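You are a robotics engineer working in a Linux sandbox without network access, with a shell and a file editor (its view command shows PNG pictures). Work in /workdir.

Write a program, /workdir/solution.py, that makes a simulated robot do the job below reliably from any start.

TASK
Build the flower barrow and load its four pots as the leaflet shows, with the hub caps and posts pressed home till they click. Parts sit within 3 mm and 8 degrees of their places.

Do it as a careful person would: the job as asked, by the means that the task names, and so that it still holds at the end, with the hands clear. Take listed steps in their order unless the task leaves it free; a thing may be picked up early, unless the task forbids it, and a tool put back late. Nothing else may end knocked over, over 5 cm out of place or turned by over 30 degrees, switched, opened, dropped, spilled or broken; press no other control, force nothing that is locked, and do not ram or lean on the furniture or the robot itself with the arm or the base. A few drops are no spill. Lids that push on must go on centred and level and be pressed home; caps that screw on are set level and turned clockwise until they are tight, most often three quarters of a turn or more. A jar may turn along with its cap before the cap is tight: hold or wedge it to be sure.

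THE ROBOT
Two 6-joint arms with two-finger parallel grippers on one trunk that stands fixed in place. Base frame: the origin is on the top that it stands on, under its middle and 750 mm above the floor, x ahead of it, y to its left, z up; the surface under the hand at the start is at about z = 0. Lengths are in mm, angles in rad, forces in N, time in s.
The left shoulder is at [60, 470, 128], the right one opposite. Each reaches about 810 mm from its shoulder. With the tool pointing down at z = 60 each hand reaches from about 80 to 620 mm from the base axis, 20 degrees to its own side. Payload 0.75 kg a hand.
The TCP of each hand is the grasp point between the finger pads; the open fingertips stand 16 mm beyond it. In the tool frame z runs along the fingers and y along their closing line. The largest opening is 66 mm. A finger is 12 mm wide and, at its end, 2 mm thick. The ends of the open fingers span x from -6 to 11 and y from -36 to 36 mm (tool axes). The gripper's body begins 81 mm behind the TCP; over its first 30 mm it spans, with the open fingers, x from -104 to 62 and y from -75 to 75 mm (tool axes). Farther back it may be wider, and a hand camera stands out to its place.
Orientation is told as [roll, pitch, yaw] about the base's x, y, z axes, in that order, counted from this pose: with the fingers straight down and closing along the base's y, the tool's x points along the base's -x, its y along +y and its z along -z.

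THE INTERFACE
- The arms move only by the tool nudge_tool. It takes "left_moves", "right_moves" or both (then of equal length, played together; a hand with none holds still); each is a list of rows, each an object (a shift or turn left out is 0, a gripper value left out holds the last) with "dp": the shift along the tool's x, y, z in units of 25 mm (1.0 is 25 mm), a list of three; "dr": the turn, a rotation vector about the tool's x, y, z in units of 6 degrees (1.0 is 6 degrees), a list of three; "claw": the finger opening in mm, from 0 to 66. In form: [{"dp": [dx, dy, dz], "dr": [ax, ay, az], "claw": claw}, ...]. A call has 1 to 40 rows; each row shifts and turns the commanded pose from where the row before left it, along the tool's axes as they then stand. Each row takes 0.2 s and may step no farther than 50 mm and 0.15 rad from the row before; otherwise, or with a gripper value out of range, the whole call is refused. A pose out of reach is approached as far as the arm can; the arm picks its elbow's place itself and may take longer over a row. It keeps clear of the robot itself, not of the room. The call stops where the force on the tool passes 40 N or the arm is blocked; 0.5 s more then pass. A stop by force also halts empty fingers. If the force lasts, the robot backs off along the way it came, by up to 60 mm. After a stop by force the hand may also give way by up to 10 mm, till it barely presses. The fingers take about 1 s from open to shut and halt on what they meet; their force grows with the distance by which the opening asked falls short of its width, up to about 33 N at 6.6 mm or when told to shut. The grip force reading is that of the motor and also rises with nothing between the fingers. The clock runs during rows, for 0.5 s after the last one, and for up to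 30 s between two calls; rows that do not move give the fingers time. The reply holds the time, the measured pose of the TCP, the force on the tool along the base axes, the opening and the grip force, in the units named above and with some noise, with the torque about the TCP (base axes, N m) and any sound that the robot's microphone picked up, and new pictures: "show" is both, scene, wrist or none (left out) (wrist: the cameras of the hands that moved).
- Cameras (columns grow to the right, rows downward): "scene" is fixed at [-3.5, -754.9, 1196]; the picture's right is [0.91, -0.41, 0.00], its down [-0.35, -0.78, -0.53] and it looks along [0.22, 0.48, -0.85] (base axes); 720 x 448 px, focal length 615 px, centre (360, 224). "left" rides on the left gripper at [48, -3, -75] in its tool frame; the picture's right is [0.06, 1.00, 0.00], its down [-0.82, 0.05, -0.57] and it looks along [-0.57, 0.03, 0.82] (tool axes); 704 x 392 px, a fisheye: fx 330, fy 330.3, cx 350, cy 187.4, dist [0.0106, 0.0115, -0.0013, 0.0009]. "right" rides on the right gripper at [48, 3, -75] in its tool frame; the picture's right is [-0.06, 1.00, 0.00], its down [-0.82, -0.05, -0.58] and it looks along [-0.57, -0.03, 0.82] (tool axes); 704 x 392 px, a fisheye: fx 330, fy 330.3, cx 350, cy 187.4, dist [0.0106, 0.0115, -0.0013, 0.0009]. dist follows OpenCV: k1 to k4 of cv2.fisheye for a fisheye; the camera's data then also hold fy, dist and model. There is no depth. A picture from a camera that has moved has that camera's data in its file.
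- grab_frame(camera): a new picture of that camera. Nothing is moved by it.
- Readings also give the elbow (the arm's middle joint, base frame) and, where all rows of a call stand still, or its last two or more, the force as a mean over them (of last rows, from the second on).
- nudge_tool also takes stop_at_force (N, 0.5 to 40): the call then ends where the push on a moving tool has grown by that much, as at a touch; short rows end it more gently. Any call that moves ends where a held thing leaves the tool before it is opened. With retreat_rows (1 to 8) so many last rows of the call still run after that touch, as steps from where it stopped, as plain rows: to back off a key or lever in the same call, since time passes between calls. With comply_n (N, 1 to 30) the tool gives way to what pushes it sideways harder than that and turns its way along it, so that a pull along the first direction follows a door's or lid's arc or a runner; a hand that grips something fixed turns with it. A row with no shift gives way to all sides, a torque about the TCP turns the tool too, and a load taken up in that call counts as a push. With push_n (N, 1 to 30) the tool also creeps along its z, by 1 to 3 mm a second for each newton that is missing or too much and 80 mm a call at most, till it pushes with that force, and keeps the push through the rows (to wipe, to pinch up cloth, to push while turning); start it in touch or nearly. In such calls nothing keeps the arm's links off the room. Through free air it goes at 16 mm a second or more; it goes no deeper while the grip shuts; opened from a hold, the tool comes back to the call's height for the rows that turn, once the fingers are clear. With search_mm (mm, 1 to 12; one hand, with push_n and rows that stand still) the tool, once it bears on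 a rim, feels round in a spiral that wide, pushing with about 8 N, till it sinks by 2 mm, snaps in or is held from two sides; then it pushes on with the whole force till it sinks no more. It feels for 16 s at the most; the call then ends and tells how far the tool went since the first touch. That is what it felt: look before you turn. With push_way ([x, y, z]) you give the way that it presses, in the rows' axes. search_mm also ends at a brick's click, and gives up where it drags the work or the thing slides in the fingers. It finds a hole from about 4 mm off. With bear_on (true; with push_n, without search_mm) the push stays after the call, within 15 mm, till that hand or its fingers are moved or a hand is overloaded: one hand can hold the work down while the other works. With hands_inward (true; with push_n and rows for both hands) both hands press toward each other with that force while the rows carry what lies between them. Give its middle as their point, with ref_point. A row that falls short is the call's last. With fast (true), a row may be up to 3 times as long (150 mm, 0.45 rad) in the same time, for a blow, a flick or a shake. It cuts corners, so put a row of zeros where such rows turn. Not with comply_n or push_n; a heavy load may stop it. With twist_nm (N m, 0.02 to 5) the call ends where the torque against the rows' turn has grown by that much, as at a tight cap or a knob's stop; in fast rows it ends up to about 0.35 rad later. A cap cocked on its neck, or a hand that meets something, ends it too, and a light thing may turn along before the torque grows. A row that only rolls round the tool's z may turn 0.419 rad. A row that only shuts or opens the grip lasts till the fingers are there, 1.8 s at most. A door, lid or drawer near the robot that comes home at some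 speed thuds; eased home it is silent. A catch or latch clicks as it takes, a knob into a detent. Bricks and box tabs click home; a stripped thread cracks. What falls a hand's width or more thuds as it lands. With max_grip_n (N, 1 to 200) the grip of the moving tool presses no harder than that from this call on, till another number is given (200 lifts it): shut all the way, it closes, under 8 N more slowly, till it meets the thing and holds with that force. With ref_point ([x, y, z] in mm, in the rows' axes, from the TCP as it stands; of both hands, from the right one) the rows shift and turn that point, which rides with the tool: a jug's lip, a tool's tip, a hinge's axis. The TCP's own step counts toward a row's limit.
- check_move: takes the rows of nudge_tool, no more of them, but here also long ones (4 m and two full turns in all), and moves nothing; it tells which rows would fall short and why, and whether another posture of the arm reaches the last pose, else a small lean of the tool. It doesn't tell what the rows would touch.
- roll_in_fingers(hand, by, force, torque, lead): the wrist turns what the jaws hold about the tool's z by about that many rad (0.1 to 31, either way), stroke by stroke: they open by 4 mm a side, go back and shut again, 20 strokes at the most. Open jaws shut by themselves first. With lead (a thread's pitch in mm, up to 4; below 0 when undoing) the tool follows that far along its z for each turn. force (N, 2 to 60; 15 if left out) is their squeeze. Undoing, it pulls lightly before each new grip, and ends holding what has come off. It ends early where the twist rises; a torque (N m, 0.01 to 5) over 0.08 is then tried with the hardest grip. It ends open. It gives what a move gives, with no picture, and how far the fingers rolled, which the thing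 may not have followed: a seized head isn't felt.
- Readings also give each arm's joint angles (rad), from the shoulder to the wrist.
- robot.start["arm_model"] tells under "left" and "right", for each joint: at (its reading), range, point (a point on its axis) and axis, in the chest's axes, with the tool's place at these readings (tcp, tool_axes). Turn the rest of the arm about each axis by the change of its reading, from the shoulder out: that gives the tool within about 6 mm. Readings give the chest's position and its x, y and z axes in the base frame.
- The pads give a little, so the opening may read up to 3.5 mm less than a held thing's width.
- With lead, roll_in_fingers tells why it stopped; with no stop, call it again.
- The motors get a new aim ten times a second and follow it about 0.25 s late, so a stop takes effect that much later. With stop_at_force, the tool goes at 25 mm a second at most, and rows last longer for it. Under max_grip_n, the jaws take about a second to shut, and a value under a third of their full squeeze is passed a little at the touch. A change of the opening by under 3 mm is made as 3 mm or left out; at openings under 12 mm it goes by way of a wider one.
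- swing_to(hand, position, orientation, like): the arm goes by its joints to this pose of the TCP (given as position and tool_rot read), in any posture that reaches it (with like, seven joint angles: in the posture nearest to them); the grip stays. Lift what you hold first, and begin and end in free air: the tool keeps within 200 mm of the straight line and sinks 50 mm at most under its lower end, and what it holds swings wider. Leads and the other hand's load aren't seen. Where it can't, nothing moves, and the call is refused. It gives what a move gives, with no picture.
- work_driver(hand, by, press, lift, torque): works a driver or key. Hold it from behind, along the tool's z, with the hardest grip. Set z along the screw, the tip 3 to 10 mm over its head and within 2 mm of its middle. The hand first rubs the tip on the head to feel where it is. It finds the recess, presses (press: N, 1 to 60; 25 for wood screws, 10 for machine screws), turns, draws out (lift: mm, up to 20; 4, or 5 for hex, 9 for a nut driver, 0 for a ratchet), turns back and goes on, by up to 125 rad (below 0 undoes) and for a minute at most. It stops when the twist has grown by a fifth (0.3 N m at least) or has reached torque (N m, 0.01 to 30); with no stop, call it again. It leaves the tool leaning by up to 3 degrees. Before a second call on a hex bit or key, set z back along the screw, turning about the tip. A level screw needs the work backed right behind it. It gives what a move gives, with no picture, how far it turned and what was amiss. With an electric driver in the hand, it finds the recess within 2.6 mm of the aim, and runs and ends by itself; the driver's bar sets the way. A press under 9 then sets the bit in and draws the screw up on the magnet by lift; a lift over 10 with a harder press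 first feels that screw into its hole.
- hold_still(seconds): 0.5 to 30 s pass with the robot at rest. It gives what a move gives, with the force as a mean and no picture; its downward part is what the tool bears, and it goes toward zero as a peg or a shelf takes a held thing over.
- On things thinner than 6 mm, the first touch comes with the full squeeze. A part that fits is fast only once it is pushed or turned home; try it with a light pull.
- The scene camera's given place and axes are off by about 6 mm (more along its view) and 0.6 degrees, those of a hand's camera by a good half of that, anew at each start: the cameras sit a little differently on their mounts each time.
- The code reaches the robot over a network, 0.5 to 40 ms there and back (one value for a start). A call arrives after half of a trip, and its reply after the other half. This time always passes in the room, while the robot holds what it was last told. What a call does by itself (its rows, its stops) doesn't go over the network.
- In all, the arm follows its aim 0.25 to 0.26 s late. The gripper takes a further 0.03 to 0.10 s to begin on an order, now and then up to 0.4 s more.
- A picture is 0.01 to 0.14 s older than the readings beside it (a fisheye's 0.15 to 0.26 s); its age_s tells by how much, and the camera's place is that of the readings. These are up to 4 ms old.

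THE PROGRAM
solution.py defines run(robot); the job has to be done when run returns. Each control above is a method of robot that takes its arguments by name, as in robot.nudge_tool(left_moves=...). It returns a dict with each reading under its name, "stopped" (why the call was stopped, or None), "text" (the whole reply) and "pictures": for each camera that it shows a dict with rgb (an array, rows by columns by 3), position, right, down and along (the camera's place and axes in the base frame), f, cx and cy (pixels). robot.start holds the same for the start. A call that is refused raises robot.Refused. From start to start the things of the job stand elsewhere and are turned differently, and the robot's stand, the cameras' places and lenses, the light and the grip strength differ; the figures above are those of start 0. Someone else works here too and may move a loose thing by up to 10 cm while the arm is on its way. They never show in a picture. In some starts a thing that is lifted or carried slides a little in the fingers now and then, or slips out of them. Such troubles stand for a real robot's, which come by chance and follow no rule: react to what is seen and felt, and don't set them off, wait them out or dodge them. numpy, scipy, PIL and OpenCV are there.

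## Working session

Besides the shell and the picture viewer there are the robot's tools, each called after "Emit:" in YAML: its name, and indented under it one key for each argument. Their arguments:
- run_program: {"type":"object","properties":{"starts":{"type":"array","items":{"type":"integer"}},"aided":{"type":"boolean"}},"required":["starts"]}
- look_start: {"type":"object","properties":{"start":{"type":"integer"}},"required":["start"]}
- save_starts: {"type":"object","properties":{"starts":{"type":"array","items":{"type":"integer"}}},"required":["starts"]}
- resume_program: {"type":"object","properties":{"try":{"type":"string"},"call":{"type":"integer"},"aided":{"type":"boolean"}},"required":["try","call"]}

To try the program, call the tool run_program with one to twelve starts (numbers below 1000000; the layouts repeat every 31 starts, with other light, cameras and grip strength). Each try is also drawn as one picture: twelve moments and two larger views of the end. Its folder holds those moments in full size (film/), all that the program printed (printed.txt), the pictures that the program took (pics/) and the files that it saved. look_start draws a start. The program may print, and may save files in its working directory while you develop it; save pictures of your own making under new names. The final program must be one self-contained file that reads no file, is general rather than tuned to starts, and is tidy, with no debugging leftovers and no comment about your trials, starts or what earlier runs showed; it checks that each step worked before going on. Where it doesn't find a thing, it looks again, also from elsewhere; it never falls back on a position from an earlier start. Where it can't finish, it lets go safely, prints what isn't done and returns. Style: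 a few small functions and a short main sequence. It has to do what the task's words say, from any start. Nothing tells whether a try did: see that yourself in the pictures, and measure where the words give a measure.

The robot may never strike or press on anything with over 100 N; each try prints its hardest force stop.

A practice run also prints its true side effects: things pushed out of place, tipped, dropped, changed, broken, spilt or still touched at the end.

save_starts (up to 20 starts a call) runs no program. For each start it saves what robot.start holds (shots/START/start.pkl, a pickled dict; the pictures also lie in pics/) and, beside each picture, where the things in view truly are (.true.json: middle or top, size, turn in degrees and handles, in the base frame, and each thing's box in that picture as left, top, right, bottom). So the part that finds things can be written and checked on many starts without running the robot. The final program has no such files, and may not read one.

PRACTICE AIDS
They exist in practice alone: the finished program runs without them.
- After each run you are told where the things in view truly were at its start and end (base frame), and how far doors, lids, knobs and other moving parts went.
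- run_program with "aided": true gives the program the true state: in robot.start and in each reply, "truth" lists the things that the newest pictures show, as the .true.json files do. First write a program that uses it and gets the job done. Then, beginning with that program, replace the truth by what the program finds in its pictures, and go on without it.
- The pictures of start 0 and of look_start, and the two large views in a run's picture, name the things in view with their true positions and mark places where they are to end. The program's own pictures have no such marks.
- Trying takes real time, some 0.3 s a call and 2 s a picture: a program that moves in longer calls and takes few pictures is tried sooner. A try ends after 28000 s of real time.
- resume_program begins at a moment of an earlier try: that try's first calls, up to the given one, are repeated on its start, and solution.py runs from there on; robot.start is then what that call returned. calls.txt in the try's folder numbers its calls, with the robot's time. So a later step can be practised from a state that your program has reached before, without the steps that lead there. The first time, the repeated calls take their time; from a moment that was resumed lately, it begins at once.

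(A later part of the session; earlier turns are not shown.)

```bash
cd /workdir; cat src/c_vision.py src/d_arm.py
```

```text
# ---------------------------------------------------------------- pictures

HUES = {WOOD: (0, 0, 0.045), WHITE: (-0.07, 0.12, 0.05), GREY: (-0.15, 0.3, 0.06), TAN: (0.14, -0.2, 0.07),
        GREEN: (-0.52, 0, 0.14), MOSS: (-0.38, -0.45, 0.12), PINK: (0.65, 0.33, 0.18), BLUE: (-0.41, 0.54, 0.13),
        PURPLE: (0.2, 0.6, 0.14), YELLOW: (0.16, -0.85, 0.17)}


def sigmoid(x):
    return 1 / (1 + np.exp(-np.clip(x, -30, 30)))


def sample(image, pixels):
    pixels = pixels.astype(np.float32)
    return cv2.remap(image, pixels[..., 0], pixels[..., 1], cv2.INTER_LINEAR, borderMode=cv2.BORDER_REPLICATE)


def tints_of(rgb):
    """How much (0 to 255) each pixel is of each colour; the table's own hue tells the cast of the light."""
    r, g, b = cv2.split(cv2.GaussianBlur(rgb, (0, 0), 0.7))
    red, blue, odds = np.log((r + 6) / (g + 6)), np.log((b + 6) / (g + 6)), {}
    dark, bright, glare = sigmoid((68 - np.maximum(np.maximum(r, g), b)) / 7), sigmoid((r - 248) / 2), sigmoid((g - 248) / 2)
    lit, cast = np.column_stack([hue[dark + bright < 0.1][::7] for hue in (red, blue)]), np.array([0.16, -0.27])
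    for width in (0.06, 0.04, 0.03):
        weights = np.exp(-0.5 * (norm(lit - cast) / width) ** 2)
        cast = (weights @ lit + 30 * cast) / (weights.sum() + 30)
    red, blue = red - float(cast[0]), blue - float(cast[1])
    for colour, (its_red, its_blue, width) in HUES.items():
        far = (np.minimum(np.maximum(red, its_red), red + 0.35 * bright) - its_red) ** 2 + (blue - its_blue) ** 2
        odds[colour] = np.exp(-np.minimum(far / (2 * width ** 2), 30)) * (1 - (glare if colour in (WOOD, WHITE, TAN, PINK) else bright))
        odds[colour] += glare * (colour in (WOOD, WHITE))
    total = sum(odds.values()) + 1e-3
    tints = {colour: odds[colour] / total * (1 - dark * (colour < GREEN)) for colour in odds}
    pale = tints[WOOD] + tints[WHITE]
    tints |= {DARK: dark, PALE: pale, PRINT: tints[WHITE], INK: 1 - pale}
    return {colour: cv2.convertScaleAbs(tint, alpha=255) for colour, tint in tints.items()}


class View:
    """A hand camera's picture, taken from a pose, with the shape of the hands that block its sight."""

    def __init__(self, picture, pose, hands):
        self.rgb, self.pose, self.hands = picture["rgb"].astype(np.float32), pose, hands
        self.focal = np.array([picture["f"], picture["fy"]])
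        self.centre, self.lens = np.array([picture["cx"], picture["cy"]]), picture["dist"]
        self.tints = tints_of(self.rgb)

    def bend(self, angle):
        square, (k1, k2, k3, k4) = angle * angle, self.lens
        return angle * (1 + square * (k1 + square * (k2 + square * (k3 + square * k4))))

    def project(self, points):
        seen = apply(inverse(self.pose), points)
        radius = norm(seen[..., :2])[..., None] + 1e-9
        return seen[..., :2] / radius * self.bend(np.arctan2(radius, seen[..., 2:])) * self.focal + self.centre

    def rays(self, pixels):
        flat = (pixels - self.centre) / self.focal
        angle = radius = norm(flat)[..., None] + 1e-9
        for _ in range(4):
            angle = angle * radius / self.bend(angle)
        return np.concatenate([flat / radius * np.sin(angle), np.cos(angle)], -1) @ self.pose[:3, :3].T

    def shows(self, pixels, margin=4):
        inside = (pixels > margin) & (pixels < np.array(self.rgb.shape[1::-1]) - margin)
        return inside.all(-1) & (norm(pixels - self.centre) < 339 - margin)


class Edges:
    """The edge points of a shape that a view should show, and the colours on either side of them."""

    def __init__(self, view, shape, pose, cover):
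        self.view, eye = view, apply(inverse(pose), view.pose[:3, 3])
        points, tangents = shape.outline(eye)
        pixels, depth = view.project(apply(pose, points)), norm(points - eye)
        along = view.project(apply(pose, points + tangents / 2)) - pixels
        keep = np.flatnonzero(view.shows(pixels) & (norm(along) * depth / view.focal[0] > 0.12))
        rays = unit(points[keep] - eye)
        keep = keep[(shape.cast(eye, rays, -0.25)[0] > depth[keep] - 0.5)
                    & (cover.cast(view.pose[:3, 3], rays @ pose[:3, :3].T, 0.8)[0] > depth[keep] - 1.5)]
        patches = np.c_[pixels[keep] // 3, (np.arctan2(*along[keep].T) + 0.5) % pi // 0.8]
        keep = keep[np.unique(patches, axis=0, return_index=True)[1]]
        self.points, self.along = points[keep], unit(along[keep])
        self.across = self.along[:, ::-1] * [1, -1]
        beside = [shape.cast(eye, view.rays(pixels[keep] + k * self.across) @ pose[:3, :3])[1] for k in (-1.8, 1.8, -3.8, 3.8)]
        self.sides = np.where(np.equal(beside[:2], beside[2:]), beside[:2], PLAIN)

    def pixels(self, pose):
        return self.view.project(apply(pose, self.points))

    def match(self, pose, reach):
        """Where the picture has an edge within reach of each point, and how well that suits."""
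        steps, pixels = np.arange(-reach - 3, reach + 4.0), self.pixels(pose)
        lines = pixels[:, None] + steps[:, None] * self.across[:, None]
        profile = sum(sample(self.view.rgb, lines + k * self.along[:, None]) for k in (-1.2, 0, 1.2)) / 3
        rise = norm(profile[:, 2:] - profile[:, :-2])
        inner, light = rise[:, 2:-2], (profile[:, 2:-4] + profile[:, 4:-2]).mean(2) / 2
        score = np.tanh(inner / (light + 25) / 0.3) * ((inner >= rise[:, 1:-3]) & (inner > rise[:, 3:-1]) & (inner > 5))
        for colour in set(self.sides.flat) - set(range(GREEN)):
            tint, sides = sample(self.view.tints[colour], lines) / 255, (np.s_[:-6], np.s_[6:])
            shaded = np.maximum(tint, sample(self.view.tints[DARK], lines) / 350) if colour == BLUE else tint
            for i in (0, 1):
                mine = self.sides[i] == colour
                score[mine] *= shaded[mine, sides[i]] * (1 - 0.85 * tint[mine, sides[1 - i]] * (self.sides[1 - i][mine, None] == 0))
        best, rows = (score * np.exp(-0.5 * (steps[3:-3] / (0.6 * reach + 0.5)) ** 2)).argmax(1), np.arange(len(score))
        a, b, c = (rise[rows, best + k] for k in (1, 2, 3))
        offset = steps[best + 3] + np.clip((a - c) / 2 / np.minimum(a - 2 * b + c, -1e-3), -0.6, 0.6)
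        return pixels + offset[:, None] * self.across, score[rows, best] * (score[rows, best] > 0.08)


class Fit:
    """A shape's pose, fitted to a view's edges from a guess with a given spread (mm and degrees, in these axes)."""

    def __init__(self, view, shape, guess, spread, cover, reaches, axes=np.eye(4)):
        guess, axes = rigid(guess), rigid(axes)
        self.pose, self.quality, self.count, self.good, self.hidden = guess, 0.0, 0, False, True
        prior = np.diag(1 / (np.array(spread) * ([1] * 3 + [pi / 180] * 3)) ** 2)

        def moved(six):
            return self.pose @ axes @ twist(six) @ inverse(axes)

        for stage, reach in enumerate(reaches):
            if stage % 2 == 0:
                edges = Edges(view, shape, self.pose, cover)
            if len(edges.points) < 8:
                return
            found, weights = edges.match(self.pose, reach)

            def misfit(pose):
                return ((edges.pixels(pose) - found) * edges.across).sum(1)

            errors, sizes = misfit(self.pose), [0.05] * 3 + [5e-4] * 3
            slopes = np.column_stack([(misfit(moved(d)) - errors) / d.sum() for d in np.diag(sizes)])
            for narrowing in (2, 3.5, 5, 6.5):
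                scale = max(0.5, reach / narrowing)
                trust = weights / (1 + (errors / scale) ** 2) ** 1.5
                trust /= max(0.6, scale) ** 2 * max(1, trust.sum() / 60)
                pull = slopes.T @ (trust * errors) + prior @ untwist(inverse(guess @ axes) @ self.pose @ axes)
                self.pose = moved(-np.linalg.solve(slopes.T @ (slopes * trust[:, None]) + prior, pull))
                errors = misfit(self.pose)
        matched = (abs(errors) < 1) & (weights > 0)
        self.quality, self.count = matched.mean(), matched.sum()
        self.good, self.hidden = self.quality >= 0.5 and self.count >= 14, len(matched) < 24


# ---------------------------------------------------------------- the arms

DOWN = np.diag([-1.0, 1, -1, 1])
PINCH = np.array([3.5, 0, 11])
UPPER_ARM, CRANK, FOREARM, HAND, OPEN = 305.94, 0.1974, 300.0, 200.0, 66
LOWEST = np.array([-2.9, -1.7, 0.45, -2.9, 0.28, -2.95])
HIGHEST = np.array([2.9, 1.15, 3.0, 2.9, 2.12, 2.95])
STIFFNESS = np.array([300.0, 300, 300, 140, 140, 100])
HAND_BALLS = np.array(
    [(x, y, -93, 20) for x in (-12, 12) for y in np.linspace(-66, 66, 7)]
    + [(x, y, z, 20) for x, z in ((-96, -114), (-74, -126), (-46, -128)) for y in (-12, 12)]
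    + [(51, 0, -86, 19), (32, 0, -92, 12), (-8, 0, -124, 36), (0, 0, -160, 42), (0, 0, -200, 48)], float)


def grip(pinch, tilt=0.0):
    """The tool's pose that pinches at this point along y; with a tilt it comes from -x, camera low."""
    return shift(*pinch) @ spin("y", -tilt) @ DOWN @ shift(*-PINCH)


@cache
def hand_balls(opening):
    """Balls (x, y, z, radius) that cover the hand with a little to spare."""
    balls = [HAND_BALLS]
    for side, depth in product(SIDES, (15.5, 10, 3, -6, -17, -30, -45, -62)):
        a, b, c, d = np.array(finger_section(depth, opening, side))
        corners = [a, b, c, d] + [(a + b) / 2, (c + d) / 2, (b + d) / 2] * (depth < 0)
        balls.append(np.c_[corners, np.full(len(corners), 1.5 + (15.5 - depth) / 20)])
    return np.vstack(balls)


def move_balls(pose, balls):
    moved = balls.copy()
    moved[:, :3] = apply(pose, balls[:, :3])
    return moved


def foot_gap(tool):
    """How much nearer the robot lets a hand come to its feet."""
    x, y, z = apply(tool, [(0, 27, -72), (0, -27, -72)]).T
    return norm(np.c_[x - 60, abs(y) - 470, np.maximum(z - 35, 0)]).min() - 158


def comfort(joints):
    """How far the joints are from the ends of their useful ranges."""
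    return -1.0 if joints is None else min((joints - LOWEST).min(), (HIGHEST - joints).min())


class Arm:
    """One arm. Its joints and pose are the true ones: the readings plus the calibrated offsets."""

    parent = None

    def __init__(self, robot, name, clicks):
        self.robot, self.name, self.side = robot, name, 1 if name == "right" else -1
        self.shoulder = np.array([60, -470 * self.side, 128.0])
        self.offsets, self.learnt = np.zeros(6), np.zeros((2, 6))
        self.mount = shift(48, 3 * self.side, -75) @ spin("z", 3.35 * self.side) @ spin("y", -35.06) @ spin("z", 90)
        self.mate = self.aim = self.wanted = self.view = None
        self.claw, self.clicks, self.shunned = OPEN, clicks, []
        self.read(robot.start)

    def links(self, joints):
        """The elbow's place and the tool's pose."""
        q = joints * [self.side, 1, 1, self.side, 1, self.side]
        elbow = shift(*self.shoulder) @ turn("z", q[0]) @ turn("y", q[1]) @ shift(60, 0, 300)
        wrist = elbow @ turn("y", q[2]) @ shift(z=FOREARM) @ turn("z", q[3]) @ turn("y", q[4])
        return elbow[:3, 3], wrist @ turn("z", q[5]) @ shift(z=HAND)

    def forward(self, joints):
        return self.links(joints)[1]

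    def backward(self, pose):
        """The joint angles for a tool pose, or None if it is too far."""
        x, y, z = pose[:3, 3] - HAND * pose[:3, 2] - self.shoulder
        far = hypot(x, y, z)
        if not 60 < far < UPPER_ARM + FOREARM - 0.5:
            return None
        waist = atan2(y, x)
        shoulder = atan2(hypot(x, y), z) - acos((UPPER_ARM ** 2 + far ** 2 - FOREARM ** 2) / (2 * UPPER_ARM * far)) - CRANK
        elbow = pi - acos((UPPER_ARM ** 2 + FOREARM ** 2 - far ** 2) / (2 * UPPER_ARM * FOREARM)) + CRANK
        rest = turn("y", -shoulder - elbow) @ turn("z", -waist) @ pose
        return np.array([self.side * waist, shoulder, elbow, self.side * atan2(rest[1, 2], rest[0, 2]),
                         acos(max(-1, min(1, rest[2, 2]))), self.side * atan2(rest[2, 1], -rest[2, 0])])

    def jacobian(self, joints):
        """The tool's shift and turn, in its own axes, for each joint's turn."""
        back = inverse(self.forward(joints))
        return np.column_stack([untwist(back @ self.forward(joints + d)) * 1e4 for d in np.eye(6) * 1e-4])

    def balls(self, joints, hand):
        """Balls that cover the forearm and, given in the tool's axes, the hand and its load."""
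        elbow, tool = self.links(joints)
        wrist = tool[:3, 3] - HAND * tool[:3, 2]
        forearm = wrist + np.outer(np.linspace(0.15, 1, 6), elbow - wrist)
        return np.vstack([move_balls(tool, hand), np.c_[forearm, [48, 42, 38, 38, 42, 55]]])

    def filled(self, tools, opening):
        """The balls that the arm fills at these tool poses."""
        return np.vstack([self.balls(self.backward(tool), hand_balls(min(OPEN, round(opening)))) for tool in tools])

    def read(self, reply):
        roll, pitch, yaw = reply[self.name + "_tool_rot"]
        self.told = shift(*reply[self.name + "_position"]) @ turn("z", yaw) @ turn("y", pitch) @ turn("x", roll) @ DOWN
        self.posture = list(reply[self.name + "_joint angles"])
        self.raw = np.delete(self.posture, 2)
        finer = self.backward(self.told)
        if finer is not None and abs(finer - self.raw).max() < 0.02:
            self.raw = finer
        self.width = reply[self.name + "_grip_width"]

    def call(self, control, **arguments):
        """Calls the robot, and takes in the readings of both arms and what was heard."""
        try:
            reply = getattr(self.robot, control)(**arguments)
        except self.robot.Refused as refusal:
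            raise Trouble(f"a move of the {self.name} arm was refused: {refusal}") from refusal
        heard = " ".join(line for line in reply["text"].splitlines() if "heard" in line)
        self.clicks += [self.name] * (heard.count("snap") + heard.count("click"))
        del self.clicks[:heard.count("pop")]
        fault = reply["stopped"] or "out of reach" in reply["text"] and "short of its goal"
        for arm in self, self.mate:
            arm.read(reply)
            arm.aim = None if fault else arm.aim
        if fault:
            raise Trouble(f"the {self.name} arm was {fault}")
        return reply

    @property
    def joints(self):
        return self.raw + self.offsets

    @property
    def pose(self):
        return self.forward(self.joints)

    def slack(self, joints):
        """How far the aim has to lead each joint against its friction, when it turns down and when up."""
        elbow, tool = self.links(joints)
        load = 0.0083 * norm((elbow - self.shoulder)[:2]) + 0.0132 * norm((tool[:3, 3] - HAND * tool[:3, 2] - self.shoulder)[:2])
        return self.learnt + np.array([[-3, -12 - 4.2 * load, -14, -3, -4, -3], [3, -2, 2, 3, 3, 3]]) / 1000

    def relax(self):
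        """Stops pressing and stays where it is, with an aim that is known."""
        self.aim, self.wanted = self.forward(self.raw + self.slack(self.joints).mean(0)), None
        rot = self.aim @ DOWN
        angles = [atan2(rot[2, 1], rot[2, 2]), atan2(-rot[2, 0], hypot(rot[0, 0], rot[1, 0])), heading(rot)]
        try:
            self.call("swing_to", hand=self.name, position=self.aim[:3, 3].tolist(), orientation=angles, like=self.posture)
        except Trouble:
            self.aim = self.told

    def send(self, aims, rest=2, **options):
        """Plays rows through these aims for the motors, then rests."""
        rows = []
        for aim in aims:
            step = untwist(inverse(self.aim) @ aim)
            count = int(max(norm(step[:3]) / 48, norm(step[3:]) / 0.145)) + 1
            for _ in range(count):
                rows.append({"dp": (step[:3] / count / 25).tolist(), "dr": (np.degrees(step[3:]) / count / 6).tolist()})
                self.aim = self.aim @ twist(step / count)
                step[:3] = step[:3] @ twist(step / count)[:3, :3]
        rows += [{} for _ in range(rest)]
        for first in range(0, len(rows), 40):
            reply = self.call("nudge_tool", **{self.name + "_moves": rows[first:first + 40]}, **options)
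        return reply

    def follow(self, path, free=True, **options):
        """Leads the joints through a path, making up for their friction; in free air it learns that friction."""
        if self.aim is None:
            self.relax()
        aims, before = [], self.joints if free or self.wanted is None else self.wanted
        for joints in path:
            down, up = self.slack(joints)
            way = np.clip((joints - before) / 0.0006, -1, 1)
            lead = (up + down) / 2 + way * (up - down) / 2 - self.offsets
            aims += [self.forward(before + lead)] * (not aims) + [self.forward(joints + lead)]
            before = joints
        self.wanted = None
        self.send(aims, **options)
        if free and apart(self.pose, self.forward(before)) > 30:
            raise Trouble(f"the {self.name} arm has met something")
        if free:
            lesson = np.clip(before - self.joints, -0.012, 0.012) * np.array([0.45 - 0.2 * way, 0.45 + 0.2 * way])
            self.learnt = np.clip(self.learnt + lesson, -0.025, 0.025)

    def strained(self, pose, force, point=PINCH):
        """The joint angles to aim for so as to press with this force at a point of the tool."""
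        joints, push = self.backward(pose), force @ pose[:3, :3]
        if comfort(joints) < -0.07:
            raise Trouble(f"the {self.name} arm can't reach its work")
        return joints + self.jacobian(joints).T @ np.concatenate([push, np.cross(point, push)]) / 1000 / STIFFNESS

    def press(self, steps, point=PINCH):
        """Goes through (pose, force) steps in touch with something."""
        path = [self.strained(pose, force, point) for pose, force in steps]
        self.follow(path, free=False)
        self.wanted = path[-1]

    def push(self, way, force, rows=10, **options):
        """Creeps along a direction till the tool pushes with this force."""
        self.aim = None
        self.send([], rows, push_n=force, push_way=(way @ self.told[:3, :3]).tolist(), **options)

    def line(self, goal, step=12.0):
        """The joints along the straight way to a pose."""
        start = self.pose
        change = untwist(inverse(start) @ goal)
        count = int(max(norm(change[:3]) / step, norm(change[3:]) / 0.08)) + 1
        path = [self.backward(start @ twist(change * (i + 1) / count)) for i in range(count)]
        if min(map(comfort, path)) < -0.07 or abs(np.diff([self.joints] + path, axis=0)).max() > 0.5:
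            raise Trouble(f"the {self.name} arm can't go straight to its goal")
        if (move_balls(goal, HAND_BALLS) @ [0, 0, 1, -1]).min() < -3:
            raise Trouble(f"the {self.name} hand would meet the table")
        return path

    def slide(self, goal, step=12.0, **options):
        return self.follow(self.line(goal, step), **options)

    def settle(self, goal, tolerance, tries=3, points=(PINCH,), lax=np.zeros(3)):
        """Goes to a pose in free air and corrects till these points are near their places; along lax it matters less."""
        for _ in range(tries):
            errors = apply(self.pose, points) - apply(goal, points)
            if norm(errors - 0.6 * np.outer(errors @ lax, lax)).max() < tolerance:
                return
            self.slide(goal)

    def set_claw(self, opening):
        self.claw = opening
        self.call("nudge_tool", **{self.name + "_moves": [{"claw": float(opening)}, {}, {}]})

    def hand_shape(self, joints):
        """The hand and the forearm, as they block the other hand's sight."""
        shape = Shape().include(fingers_shape(self.width), self.forward(joints))
        for *centre, radius in self.balls(joints, HAND_BALLS):
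            shape.solid(centre + radius * np.vstack([np.eye(3), -np.eye(3)]) * 1.3, DARK)
        return shape

    def look(self):
        picture = self.send([], show="wrist")["pictures"][self.name]
        hands = self.mate.hand_shape(self.mate.joints).include(fingers_shape(self.width), self.pose)
        self.view = View(picture, self.pose @ self.mount, hands)
        return self.view
```

```bash
cd /workdir; cat src/e_things.py src/fa_seeing.py
```

```text
# ---------------------------------------------------------------- the things

UPRIGHT = [np.eye(4)]
ROUND = [spin("z", a) for a in range(0, 360, 15)]
EITHER_WAY = ROUND[::12]
LEANS = (0, 12, -12, 24, -24)
FLAT = spin("x", 90)


class Kind:
    """What parts of one sort have in common.

    bulk: rough boxes (x, y and z ranges) or upright cylinders (radius, z range) to keep clear of
    grips: the ways to hold it, as (tool pose in its axes, width there, drawback)
    spins: the turns that leave it looking the same
    rests: the ways it can lie on the table
    pegs: the points that must meet their holes, and depth: how far these go in
    play: how much wider than the part the fingers open to take it
    snaps: whether it clicks home
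    """

    def __init__(self, shape, bulk, grips=(), spins=EITHER_WAY, rests=UPRIGHT, pegs=(), depth=0, play=14, snaps=False):
        self.shape, self.grips, self.spins, self.rests = shape, grips, spins, rests
        self.pegs, self.depth, self.play, self.snaps = np.array(pegs, float), depth, play, snaps
        self.bulk, skin = [], Shape(11)
        for *across, zs in bulk:
            ranges = np.array([*across, zs] if len(across) == 2 else [(-across[0], across[0])] * 2 + [zs], float)
            self.bulk.append((shift(*ranges.mean(1)), np.diff(ranges).ravel() / 2, len(across) == 1))
            if len(across) == 2:
                skin.box(*ranges)
            else:
                for z in np.linspace(*zs, 2 + (zs[1] - zs[0]) // 15):
                    skin.ring(z * Z, Z, across[0])
        self.balls = np.c_[skin.points, np.zeros(len(skin.points))]


def grips(pinch, width, tilts, drawback=0, axes=np.eye(4)):
    """Grips at a point, the first tilt being the best."""
    return [(axes @ grip(pinch, tilt), width, drawback + abs(tilt - tilts[0]) / 5) for tilt in tilts]


def flat_grips(pinch, width):
    """Grips across a plate that lies on either face, at either end."""
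    x, y, z = pinch
    return [way for i, k in product(SIDES, SIDES) for way in grips((i * x, k * y, z), width, (0,), 15, spin("x", 90 * k))]


def pot_kind(clay, flowers):
    return Kind(pot_shape(clay, flowers), [(21.5, (0, 36)), (15, (36, 50))], grips((0, 0, 30), 42.5, LEANS + (35, -35)), ROUND,
                UPRIGHT + [shift(z=11.6) @ spin("y", 71)], [(0, 0, 0)], 9)


BODY = Kind(body_shape(), [((-120, 120), (-40, 40), (0, 54)), ((-63, -47), (-69, 69), (22, 38)), ((120, 162), (-32, 32), (44, 53))],
            grips((0, 0, 53.5), 20, LEANS, 0, spin("z", 90)) + grips((0, 0, 53.5), 20, LEANS, 0, spin("z", -90)), UPRIGHT, play=20)
BLOCK = Kind(block_shape(), [((-85, 85), (-100, 100), (0, 20))])
WHEEL = Kind(wheel_shape(), [(29, (-4, 4))], grips((0, 0, 20), 8, (0,), 0, FLAT) + grips((0, 0, 3.5), 58, (50, 45), 10),
             ROUND + [spin("x", 180) @ s for s in ROUND], [shift(z=4), shift(z=29) @ FLAT], [(0, 0, 0)], 16)
CAP = Kind(cap_shape(), [(9, (0, 16))], grips((0, 0, 11.5), 18, (54, 50, 46)) + grips((0, 0, 9), 18, LEANS + (35, -35), 5),
           ROUND, UPRIGHT + [shift(z=9) @ FLAT], [(0, 0, 0)], 8, 18, True)
POTS = {"white pot": pot_kind(PALE, PINK), "blue pot": pot_kind(BLUE, YELLOW),
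        "yellow pot": pot_kind(YELLOW, PURPLE), "purple pot": pot_kind(PURPLE, PALE)}
RAIL = Kind(rail_shape(), [((-85, 85), (-3, 3), (-8, 25))],
            [way for x in (0, 50, -50) for way in grips((x, 0, 18), 6, (0, -8, 8), abs(x) / 8)] + flat_grips((43.6, 12, 2), 24.5),
            rests=[shift(z=3) @ FLAT], pegs=[(65, 0, -8), (-65, 0, -8)], depth=8)
POST = Kind(post_shape(), [(6, (-8, 116))], grips((0, 0, 66), 12, LEANS) + grips((-2, 0, 66), 12, (45,), 12) + grips((2, 0, 66), 12, (-45,), 12),
            ROUND, [shift(y=54, z=6) @ FLAT], [(0, 0, -8)], 8, 18, True)
AWNING = Kind(awning_shape(), [((-122, 122), (-30, 30), (0, 23))],
              [way for x in (0, 45, -45, 85, -85) for way in grips((x, 0, 9), 59, LEANS, abs(x) / 3)], pegs=[(108, 0, 12), (-108, 0, 12)], depth=11)
SIGN = Kind(sign_shape(), [((-35, 35), (-2, 2), (-9, 24))],
            [way for x in (0, 16, -16) for way in grips((x, 0, 15), 4, LEANS, abs(x) / 4)] + flat_grips((24, 12, 3), 24),
            rests=[shift(z=2) @ FLAT], pegs=[(10, 0, -9), (-10, 0, -9)], depth=9)
LEAFLET = Kind(leaflet_shape(), [((15 * i, 193), (-213, 213), (0, 29 * i + 29)) for i in range(9)])
STAND = Kind(Shape(), [(48, (0, 110)), ((-250, 15), (-28, 28), (0, 600))])
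FOOT = Kind(Shape(), [(104, (0, 18)), (74, (0, 85)), (62, (0, 170)), ((-200, -60), (-52, 52), (0, 65))])
UNSEEN = Kind(Shape(), [((-100, 700), (-650, 650), (0, 140)), ((440, 700), (-340, 340), (0, 200)), ((475, 700), (-340, 340), (0, 265))])
BARROW = Kind(Shape(), [((-122, 122), (-40, 40), (0, 170)), ((-84, -26), (-78, 78), (0, 59)), ((120, 162), (-32, 32), (0, 53))])

ON_TABLE = {"body": BODY, "block": BLOCK, "awning": AWNING, "leaflet": LEAFLET, **POTS, "cap 1": CAP, "cap 2": CAP}
ON_BLOCK = {"wheel 1": (WHEEL, shift(46, 78, 37) @ FLAT), "wheel 2": (WHEEL, shift(-40, 78, 37) @ FLAT),
            "rail 1": (RAIL, shift(0, -75, 20)), "rail 2": (RAIL, shift(0, -30, 20)),
            "post 1": (POST, shift(0, 25, 20)), "post 2": (POST, shift(-55, 25, 20)), "sign": (SIGN, shift(52, 25, 20))}


class Thing:
    """A thing with its pose relative to what carries it: another thing, a hand or (None) the table.

    While it is lost, its pose is where it was last; its homes are the (carrier, pose) that it may have dropped into.
    """

    def __init__(self, name, kind, local=np.eye(4), parent=None, lost=False):
        self.name, self.kind, self.local, self.parent, self.lost = name, kind, local, parent, lost
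        self.homes = [(parent, local)] if parent else []

    @property
    def pose(self):
        return self.local if self.parent is None else self.parent.pose @ self.local

    @property
    def root(self):
        return self.parent.root if isinstance(self.parent, Thing) else self

    def put(self, pose, parent):
        self.local, self.parent = rigid(pose if parent is None else inverse(parent.pose) @ pose), parent

    def rides_on(self, carrier):
        return self is carrier or self.parent is carrier or isinstance(self.parent, Thing) and self.parent.rides_on(carrier)

    def ground(self):
        """Takes out the small tilt and rise that sightings have given to the body or the block under it."""
        if self.root.kind in (BODY, BLOCK) and self.root.parent is None:
            self.root.local = level(self.root.local)


class Room:
    """What an arm has to keep clear of: the table, these things, and the balls that cover the other arm."""

    def __init__(self, things, others=np.zeros((0, 4))):
        bulk = [(thing.pose @ box, half, round_) for thing in things for box, half, round_ in thing.kind.bulk]
        self.frames = np.array([inverse(box)[:3] for box, _, _ in bulk]).reshape(-1, 3, 4)
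        self.halves = np.array([half for _, half, _ in bulk]).reshape(-1, 3)
        self.rounds, self.others = np.array([round_ for _, _, round_ in bulk], bool), others

    def gap(self, balls, fine=False, table=True):
        """The least clearance; if fine, that of small balls counts for more, as fingertips may go near."""
        middle = balls[:, :3].mean(0)
        reach = norm(balls[:, :3] - middle).max() + 70
        near = norm(np.maximum(abs(self.frames @ np.append(middle, 1)) - self.halves, 0)) < reach
        gaps = balls[:, 2] if table else np.full(len(balls), 99.0)
        if near.any():
            local = abs(self.frames[near, :, :3] @ balls[:, :3].T + self.frames[near, :, 3:])
            rounds = self.rounds[near]
            local[rounds, 0], local[rounds, 1] = np.hypot(local[rounds, 0], local[rounds, 1]), 0
            out = local - self.halves[near, :, None]
            gaps = np.minimum(gaps, (np.sqrt((np.maximum(out, 0) ** 2).sum(1)) + np.minimum(out.max(1), 0)).min(0))
        others = self.others[norm(self.others[:, :3] - middle) < reach + 55]
        if len(others):
            gaps = np.minimum(gaps, (cdist(balls[:, :3], others[:, :3]) - others[:, 3] - 6).min(1))
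        gaps = gaps - balls[:, 3]
        return (gaps / np.clip(balls[:, 3] / 6, 0.25, 1)).min() if fine else gaps.min()

    def gap_to(self, thing, pose):
        return self.gap(move_balls(pose, thing.kind.balls), table=False)


class Cell:
    """The two arms and all that is known of the table; clicks has an entry for each push fit that was heard to go home."""

    def __init__(self, robot):
        self.clicks = []
        self.left, self.right = self.arms = Arm(robot, "left", self.clicks), Arm(robot, "right", self.clicks)
        self.left.mate, self.right.mate = self.right, self.left
        self.things = [Thing(name, kind, shift(z=-999), lost=True) for name, kind in ON_TABLE.items()]
        self.things += [Thing(name, kind, slot, self["block"]) for name, (kind, slot) in ON_BLOCK.items()]
        self.things += [Thing("foot", FOOT, shift(*arm.shoulder[:2])) for arm in self.arms]
        self.things += [Thing("stand", STAND), Thing("unseen", UNSEEN)]
        self.dice, self.ready, self.done, self.handled = np.random.default_rng(0), False, [], self["body"]

    def __getitem__(self, name):
        return next(thing for thing in self.things if thing.name == name)

    def riders(self, carrier):
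        return [thing for thing in self.things if thing.rides_on(carrier)]

    def load(self, arm):
        return next((thing for thing in self.things if thing.parent is arm), None)

    def laden_hand(self, arm):
        back = inverse(arm.pose)
        return np.vstack([hand_balls(round(arm.width))] + [move_balls(back @ t.pose, t.kind.balls) for t in self.riders(arm)])

    def room(self, arm):
        return Room([t for t in self.things if not t.rides_on(arm)], arm.mate.filled([arm.mate.pose], arm.mate.width))

    def standing(self, without=()):
        """The things that no hand holds."""
        return [t for t in self.things if t.root.parent is None and not any(map(t.rides_on, without))]

    def scenery(self, without=()):
        shape = Shape()
        for thing in self.things:
            if not (thing in without or thing.lost or thing.root.lost):
                shape.include(thing.kind.shape, thing.pose)
        return shape

    def figure(self, thing):
        """A thing's shape with what it carries. Fitted parts add edges, but wheels wobble and pickets are too much alike."""
        shape, fitted = copy(thing.kind.shape), [job.name for job in self.done if self[job.name].kind not in (WHEEL, RAIL)]
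        for rider in self.riders(thing):
            if not (rider is thing or rider.lost):
                shape.include(rider.kind.shape, inverse(thing.pose) @ rider.pose, rider.name in fitted)
        return shape

    def cover(self, view, without=()):
        """Everything that may hide something in a view."""
        return self.scenery(without).include(view.hands)

    def route(self, arm, goal):
        """Joint angles that lead to the goal, clear of everything."""
        room, hand, start = self.room(arm), self.laden_hand(arm), arm.joints

        def gap_at(joints):
            pose = arm.forward(joints)
            return pose, min(room.gap(arm.balls(joints, hand)), foot_gap(pose))

        def clear(joints, ends=(gap_at(start), gap_at(goal))):
            pose, gap = gap_at(joints)
            return gap > min(14, *(its_gap - 1.5 + 0.15 * apart(pose, end) for end, its_gap in ends))

        def passable(a, b):
            return all(map(clear, self.dice.permutation(between(arm, [a, b]))))

        if passable(start, goal):
            return between(arm, [start, goal])
        trees = [[start]], [[goal]]
        for attempt in range(600):
            mine, theirs = trees[attempt % 2], trees[1 - attempt % 2]
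            if attempt < 10:
                way, corner = mine[0], raised(arm, mine[0][0], 110 + 50 * (attempt // 2))
            else:
                way = mine[self.dice.integers(len(mine))]
                corner = withdrawn(arm, way[-1], self.dice)
            if corner is not None and passable(way[-1], corner):
                mine.append(way + [corner])
                for other in sorted(theirs, key=lambda other: len(other) + norm(other[-1] - corner))[:5]:
                    if passable(corner, other[-1]):
                        return between(arm, (mine[-1] + other[::-1])[::1 - 2 * (attempt % 2)])
        raise NoWay(f"the {arm.name} arm finds no clear way")

    def travel(self, arm, goal):
        joints = arm.backward(goal)
        if comfort(joints) < -0.05:
            raise Trouble(f"the {arm.name} arm can't reach its goal")
        arm.follow(self.route(arm, joints))

    def park(self, arm):
        rest = shift(250, -420 * arm.side, 290) @ DOWN
        if apart(arm.pose, rest) > 40:
            self.travel(arm, rest)

    def park_both(self):
        with suppress(NoWay):
            self.park(self.right)
        self.park(self.left)
        self.park(self.right)


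def raised(arm, joints, height):
    """The joints with the tool lifted to this height, drawn in as far as the reach demands."""
    pose = arm.forward(joints)
    inward = unit((arm.shoulder - pose[:3, 3]) * [1, 1, 0])
    for draw in range(0, 160, 10):
        lifted = arm.backward(shift(*draw * inward + max(0, height - pose[2, 3]) * Z) @ pose)
        if height > pose[2, 3] and comfort(lifted) >= min(0, comfort(joints)) and abs(lifted - joints).max() < 1.6:
            return lifted
    return None


def withdrawn(arm, joints, dice):
    """The joints after a random step, most often up, back along the tool or toward the shoulder."""
    pose = arm.forward(joints)
    ways = np.array([Z, -pose[:3, 2], unit((arm.shoulder - pose[:3, 3]) * [1, 1, 0]), unit(dice.normal(size=3))])
    moved = arm.backward(shift(*dice.random(4) ** 2 * 130 @ ways) @ pose)
    if moved is None or abs(moved - joints).max() > 1.6:
        return None
    return np.clip(moved + dice.normal(0, [0.1, 0, 0, 0.3, 0.3, 0.8]) * (dice.random() < 0.4), LOWEST, HIGHEST)


def between(arm, corners):
    """Short steps from corner to corner, with a pause at each."""
    path = []
    for a, b in zip(corners, corners[1:]):
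        count = int(max(apart(arm.forward(a), arm.forward(b)) / 32, abs(b - a).max() / 0.125)) + 1
        path += [a + (b - a) * (i + 1) / count for i in range(count)] + [b]
    return path[:-1]


# ---------------------------------------------------------------- looking

ROUGH = (12, 12, 2, 1, 1, 6)
LOOSE = (6, 6, 1.5, 0.6, 0.6, 4)
NUDGED = (2, 2, 0.7, 0.3, 0.3, 1)
SEATED = (2, 2, 2, 3, 3, 3)
HELD = (1.5, 0.4, 1.5, 1.5, 4, 1)
WITNESSED = (0.1, 0.4, 0.1, 1.5, 0.1, 1)


def calibrate_mount(arm):
    """Finds where the camera truly sits, from the open fingers in its picture."""
    view = arm.look()
    fit = Fit(view, fingers_shape(arm.width), arm.pose, (6, 6, 6, 0.2, 0.2, 0.2), Shape(), (30, 22, 16, 12, 8, 5, 3, 2, 2))
    arm.mount = inverse(fit.pose) @ view.pose


def vantage(target, distance, course, tilt, side):
    """The tool's pose from which the camera has a target in the free part of its picture."""
    facing = shift(*target) @ spin("z", course) @ spin("y", -tilt) @ spin("x", side)
    return facing @ DOWN @ shift(0.34 * distance - 48, 0, 75 - 0.94 * distance)


def viewpoints(cell, arm, targets, distances, tilts, clearance=35):
    """Random tool poses, within reach and clear of everything, that look at these targets."""
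    room, hand = cell.room(arm), cell.laden_hand(arm)
    for target in targets:
        tool = vantage(target, *cell.dice.uniform(*zip(distances, (-180, 180), tilts, (-18, 18))))
        joints = arm.backward(tool)
        if comfort(joints) > 0.12 and foot_gap(tool) > 20 and room.gap(arm.balls(joints, hand)) > clearance:
            yield tool


def imagined(arm, tool, scenery):
    """The camera as it would be with the tool at this pose, and all that would block its sight."""
    lens = copy(arm.view)
    lens.pose = tool @ arm.mount
    return lens, copy(scenery).include(fingers_shape(arm.width), tool)


def look_at(cell, thing, arms, distances=(150, 280), merit=lambda tool: 1):
    """Takes a picture from where an empty hand sees the most of a thing."""
    middle, ways = apply(thing.pose, thing.kind.balls[:, :3].mean(0)), []
    for arm in arms:
        scenery = cell.scenery([thing]).include(arm.mate.hand_shape(arm.mate.joints))
        for tool in islice(viewpoints(cell, arm, [middle] * 400, distances, (-55, 35), 25), 25):
            lens, cover = imagined(arm, tool, scenery)
            shown = len(Edges(lens, thing.kind.shape, thing.pose, cover).points)
            ways.append((shown * merit(tool) / (1 + norm(arm.backward(tool) - arm.joints) / 10), arm, tool))
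    if not ways:
        raise Trouble(f"no hand can get a look at the {thing.name}")
    _, arm, tool = max(ways, key=first)
    cell.travel(arm, tool)
    return arm.look()


def best_fit(view, shape, guess, spread, cover, starts, axes):
    """Fits a shape near the guess and, while that isn't clearly right, from these ever wider groups of starts."""
    def fit(start, reaches):
        return Fit(view, shape, start, spread, cover, reaches, axes)

    def merit(result):
        return result.quality ** 2 * result.count

    best = max(fit(guess, (3, 2)), fit(guess, (8, 5, 3, 2)), key=merit)
    for enough, group in zip((0.7, 0.55), starts):
        if best.quality < enough and not best.hidden:
            wide = fit(max((fit(guess @ axes @ start @ inverse(axes), (12, 8, 5, 3)) for start in group), key=merit).pose, (3, 2))
            best = wide if merit(wide) > 1.3 * merit(best) else best
    return best


def search(cell, view, thing, spread, doubt=0):
    """The best fit of a thing that may be this far from where it is expected; the spread is in level axes."""
    pace = 0.05 * apart(view.pose, thing.pose)
    steps = np.arange(-(doubt // pace), doubt // pace + 1) * pace
    starts = [[shift(x, y) @ spin("z", a) for x, y, a in product(steps, steps, turns)] for turns in ((0,), (-6, 6)) if doubt]
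    axes = inverse(thing.pose) @ shift(*thing.pose[:3, 3])
    return best_fit(view, cell.figure(thing), thing.pose, spread, cell.cover(view, cell.riders(thing)), starts, axes)


def sight(cell, view, thing, spread, doubt=0, alone=False):
    """Corrects where a thing stands, along with what carries it unless alone; gives the fit."""
    fit = search(cell, view, thing, spread, doubt)
    if fit.good:
        moved = thing if alone else thing.root
        moved.put(fit.pose @ inverse(thing.pose) @ moved.pose, moved.parent)
    return fit


def sight_load(cell, view, part, spread=HELD, slides=(4, 9)):
    """Corrects how a part lies in the fingers, where it may have slid and turned; gives the fit."""
    starts = [[shift(x, 0, z) @ spin("y", a) for x, z, a in product((-far, 0, far), (-far, 0, far), np.arange(-1, 1.1, 4 / far) * far * 3)]
              for far in slides]
    fit = best_fit(view, part.kind.shape, part.pose, spread, cell.cover(view, [part]), starts, inverse(part.local) @ shift(*PINCH))
    if fit.good:
        part.put(fit.pose, part.parent)
    return fit


def match_face(cell, view, rail):
    """Finds a rail that is seen from the side by the even shade of its face: (how well that suits, its pose)."""
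    eye = apply(inverse(rail.pose), view.pose[:3, 3])
    x, z = np.meshgrid(np.arange(-112, 112.1, 0.5), np.arange(-22, 38.1, 0.5))
    spots = np.dstack([x, np.full_like(x, 2.6 * np.sign(eye[1])), z])
    rays, depth, core = unit(spots - eye).reshape(-1, 3), norm(spots - eye), np.s_[20:-20, 36:-36]
    hit = rail.kind.shape.cast(eye, rays)[0].reshape(x.shape)
    hidden = cell.cover(view, [rail]).cast(view.pose[:3, 3], rays @ rail.pose[:3, :3].T, 1)[0].reshape(x.shape) < depth
    shown = view.shows(view.project(apply(rail.pose, spots))) & ~hidden
    face, round_it = (shown & (abs(hit - depth) < 1.5))[core], (shown & np.isinf(hit))[core]
    pattern, found = (face / (face.sum() + 500) - round_it / (round_it.sum() + 500)).astype(np.float32), []
    for tilt in np.arange(-8, 8.1, 0.5):
        pose = rail.pose @ spin("y", tilt)
        colours = np.log(sample(view.rgb, view.project(apply(pose, spots))) + 20)
        alike = np.exp(-norm(colours - np.median(colours[core][face], 0)) ** 2 / 0.08).astype(np.float32)
        _, score, _, (i, j) = cv2.minMaxLoc(cv2.matchTemplate(alike, pattern, cv2.TM_CCORR))
        found.append((score, pose @ shift(i / 2 - 18, 0, j / 2 - 10)))
    return max(found, key=first)


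def solve_offsets(cell, sightings):
    """Finds the joint offsets, and the body's place, that best explain how the body was seen; gives the misfit."""
    body = cell["body"]

    def place(x):
        return shift(x[12], x[13]) @ body.pose @ turn("z", x[14] / 100)

    def misfit(x):
        offsets, back = dict(zip(cell.arms, x[:12].reshape(2, 6) / 100)), inverse(place(x))
        errors = [untwist(back @ arm.forward(raw + offsets[arm]) @ arm.mount @ seen) * [1.4, 1.4, 1.4, 130, 200, 250]
                  for arm, raw, seen in sightings]
        return np.concatenate(errors + [x[:12] / np.tile([2.5, 1.2, 1.2, 4, 3, 4], 2)])

    best = least_squares(misfit, np.concatenate([arm.offsets * 100 for arm in cell.arms] + [np.zeros(3)]), loss="soft_l1")
    cell.left.offsets, cell.right.offsets = best.x[:12].reshape(2, 6) / 100
    body.local = place(best.x)
    return abs(best.fun).max()


def calibrate_joints(cell):
    """Each hand looks at the body from several sides; the readings are corrected till the views agree."""
    body, sightings, misfit = cell["body"], [], 99
    body.ground()
    for arm in cell.arms:
        tools = viewpoints(cell, arm, [apply(body.pose, (0, 0, 50))] * 600, (235, 320), (-35, 35), 25)
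        choice, visited, seen = list(map(arm.backward, tools)), [arm.joints], 0
        while seen < 6 and len(visited) < min(seen + 6, len(choice)):
            visited.append(max(choice, key=lambda q: norm((q - visited) * [1, 1, 1, 1.5, 1, 0.5]).min()))
            cell.travel(arm, arm.forward(visited[-1]))
            view = arm.look()
            fit = search(cell, view, body, (30, 30, 12, 3, 3, 5), 30 if seen < 2 else 15)
            if fit.quality > 0.6 and fit.count > 100:
                sightings.append((arm, arm.raw, inverse(view.pose) @ fit.pose))
                misfit, seen = solve_offsets(cell, sightings), seen + 1
        cell.park(arm)
        if seen < 4 or misfit > 12:
            raise Trouble(f"the {arm.name} hand's views of the body don't agree")
```

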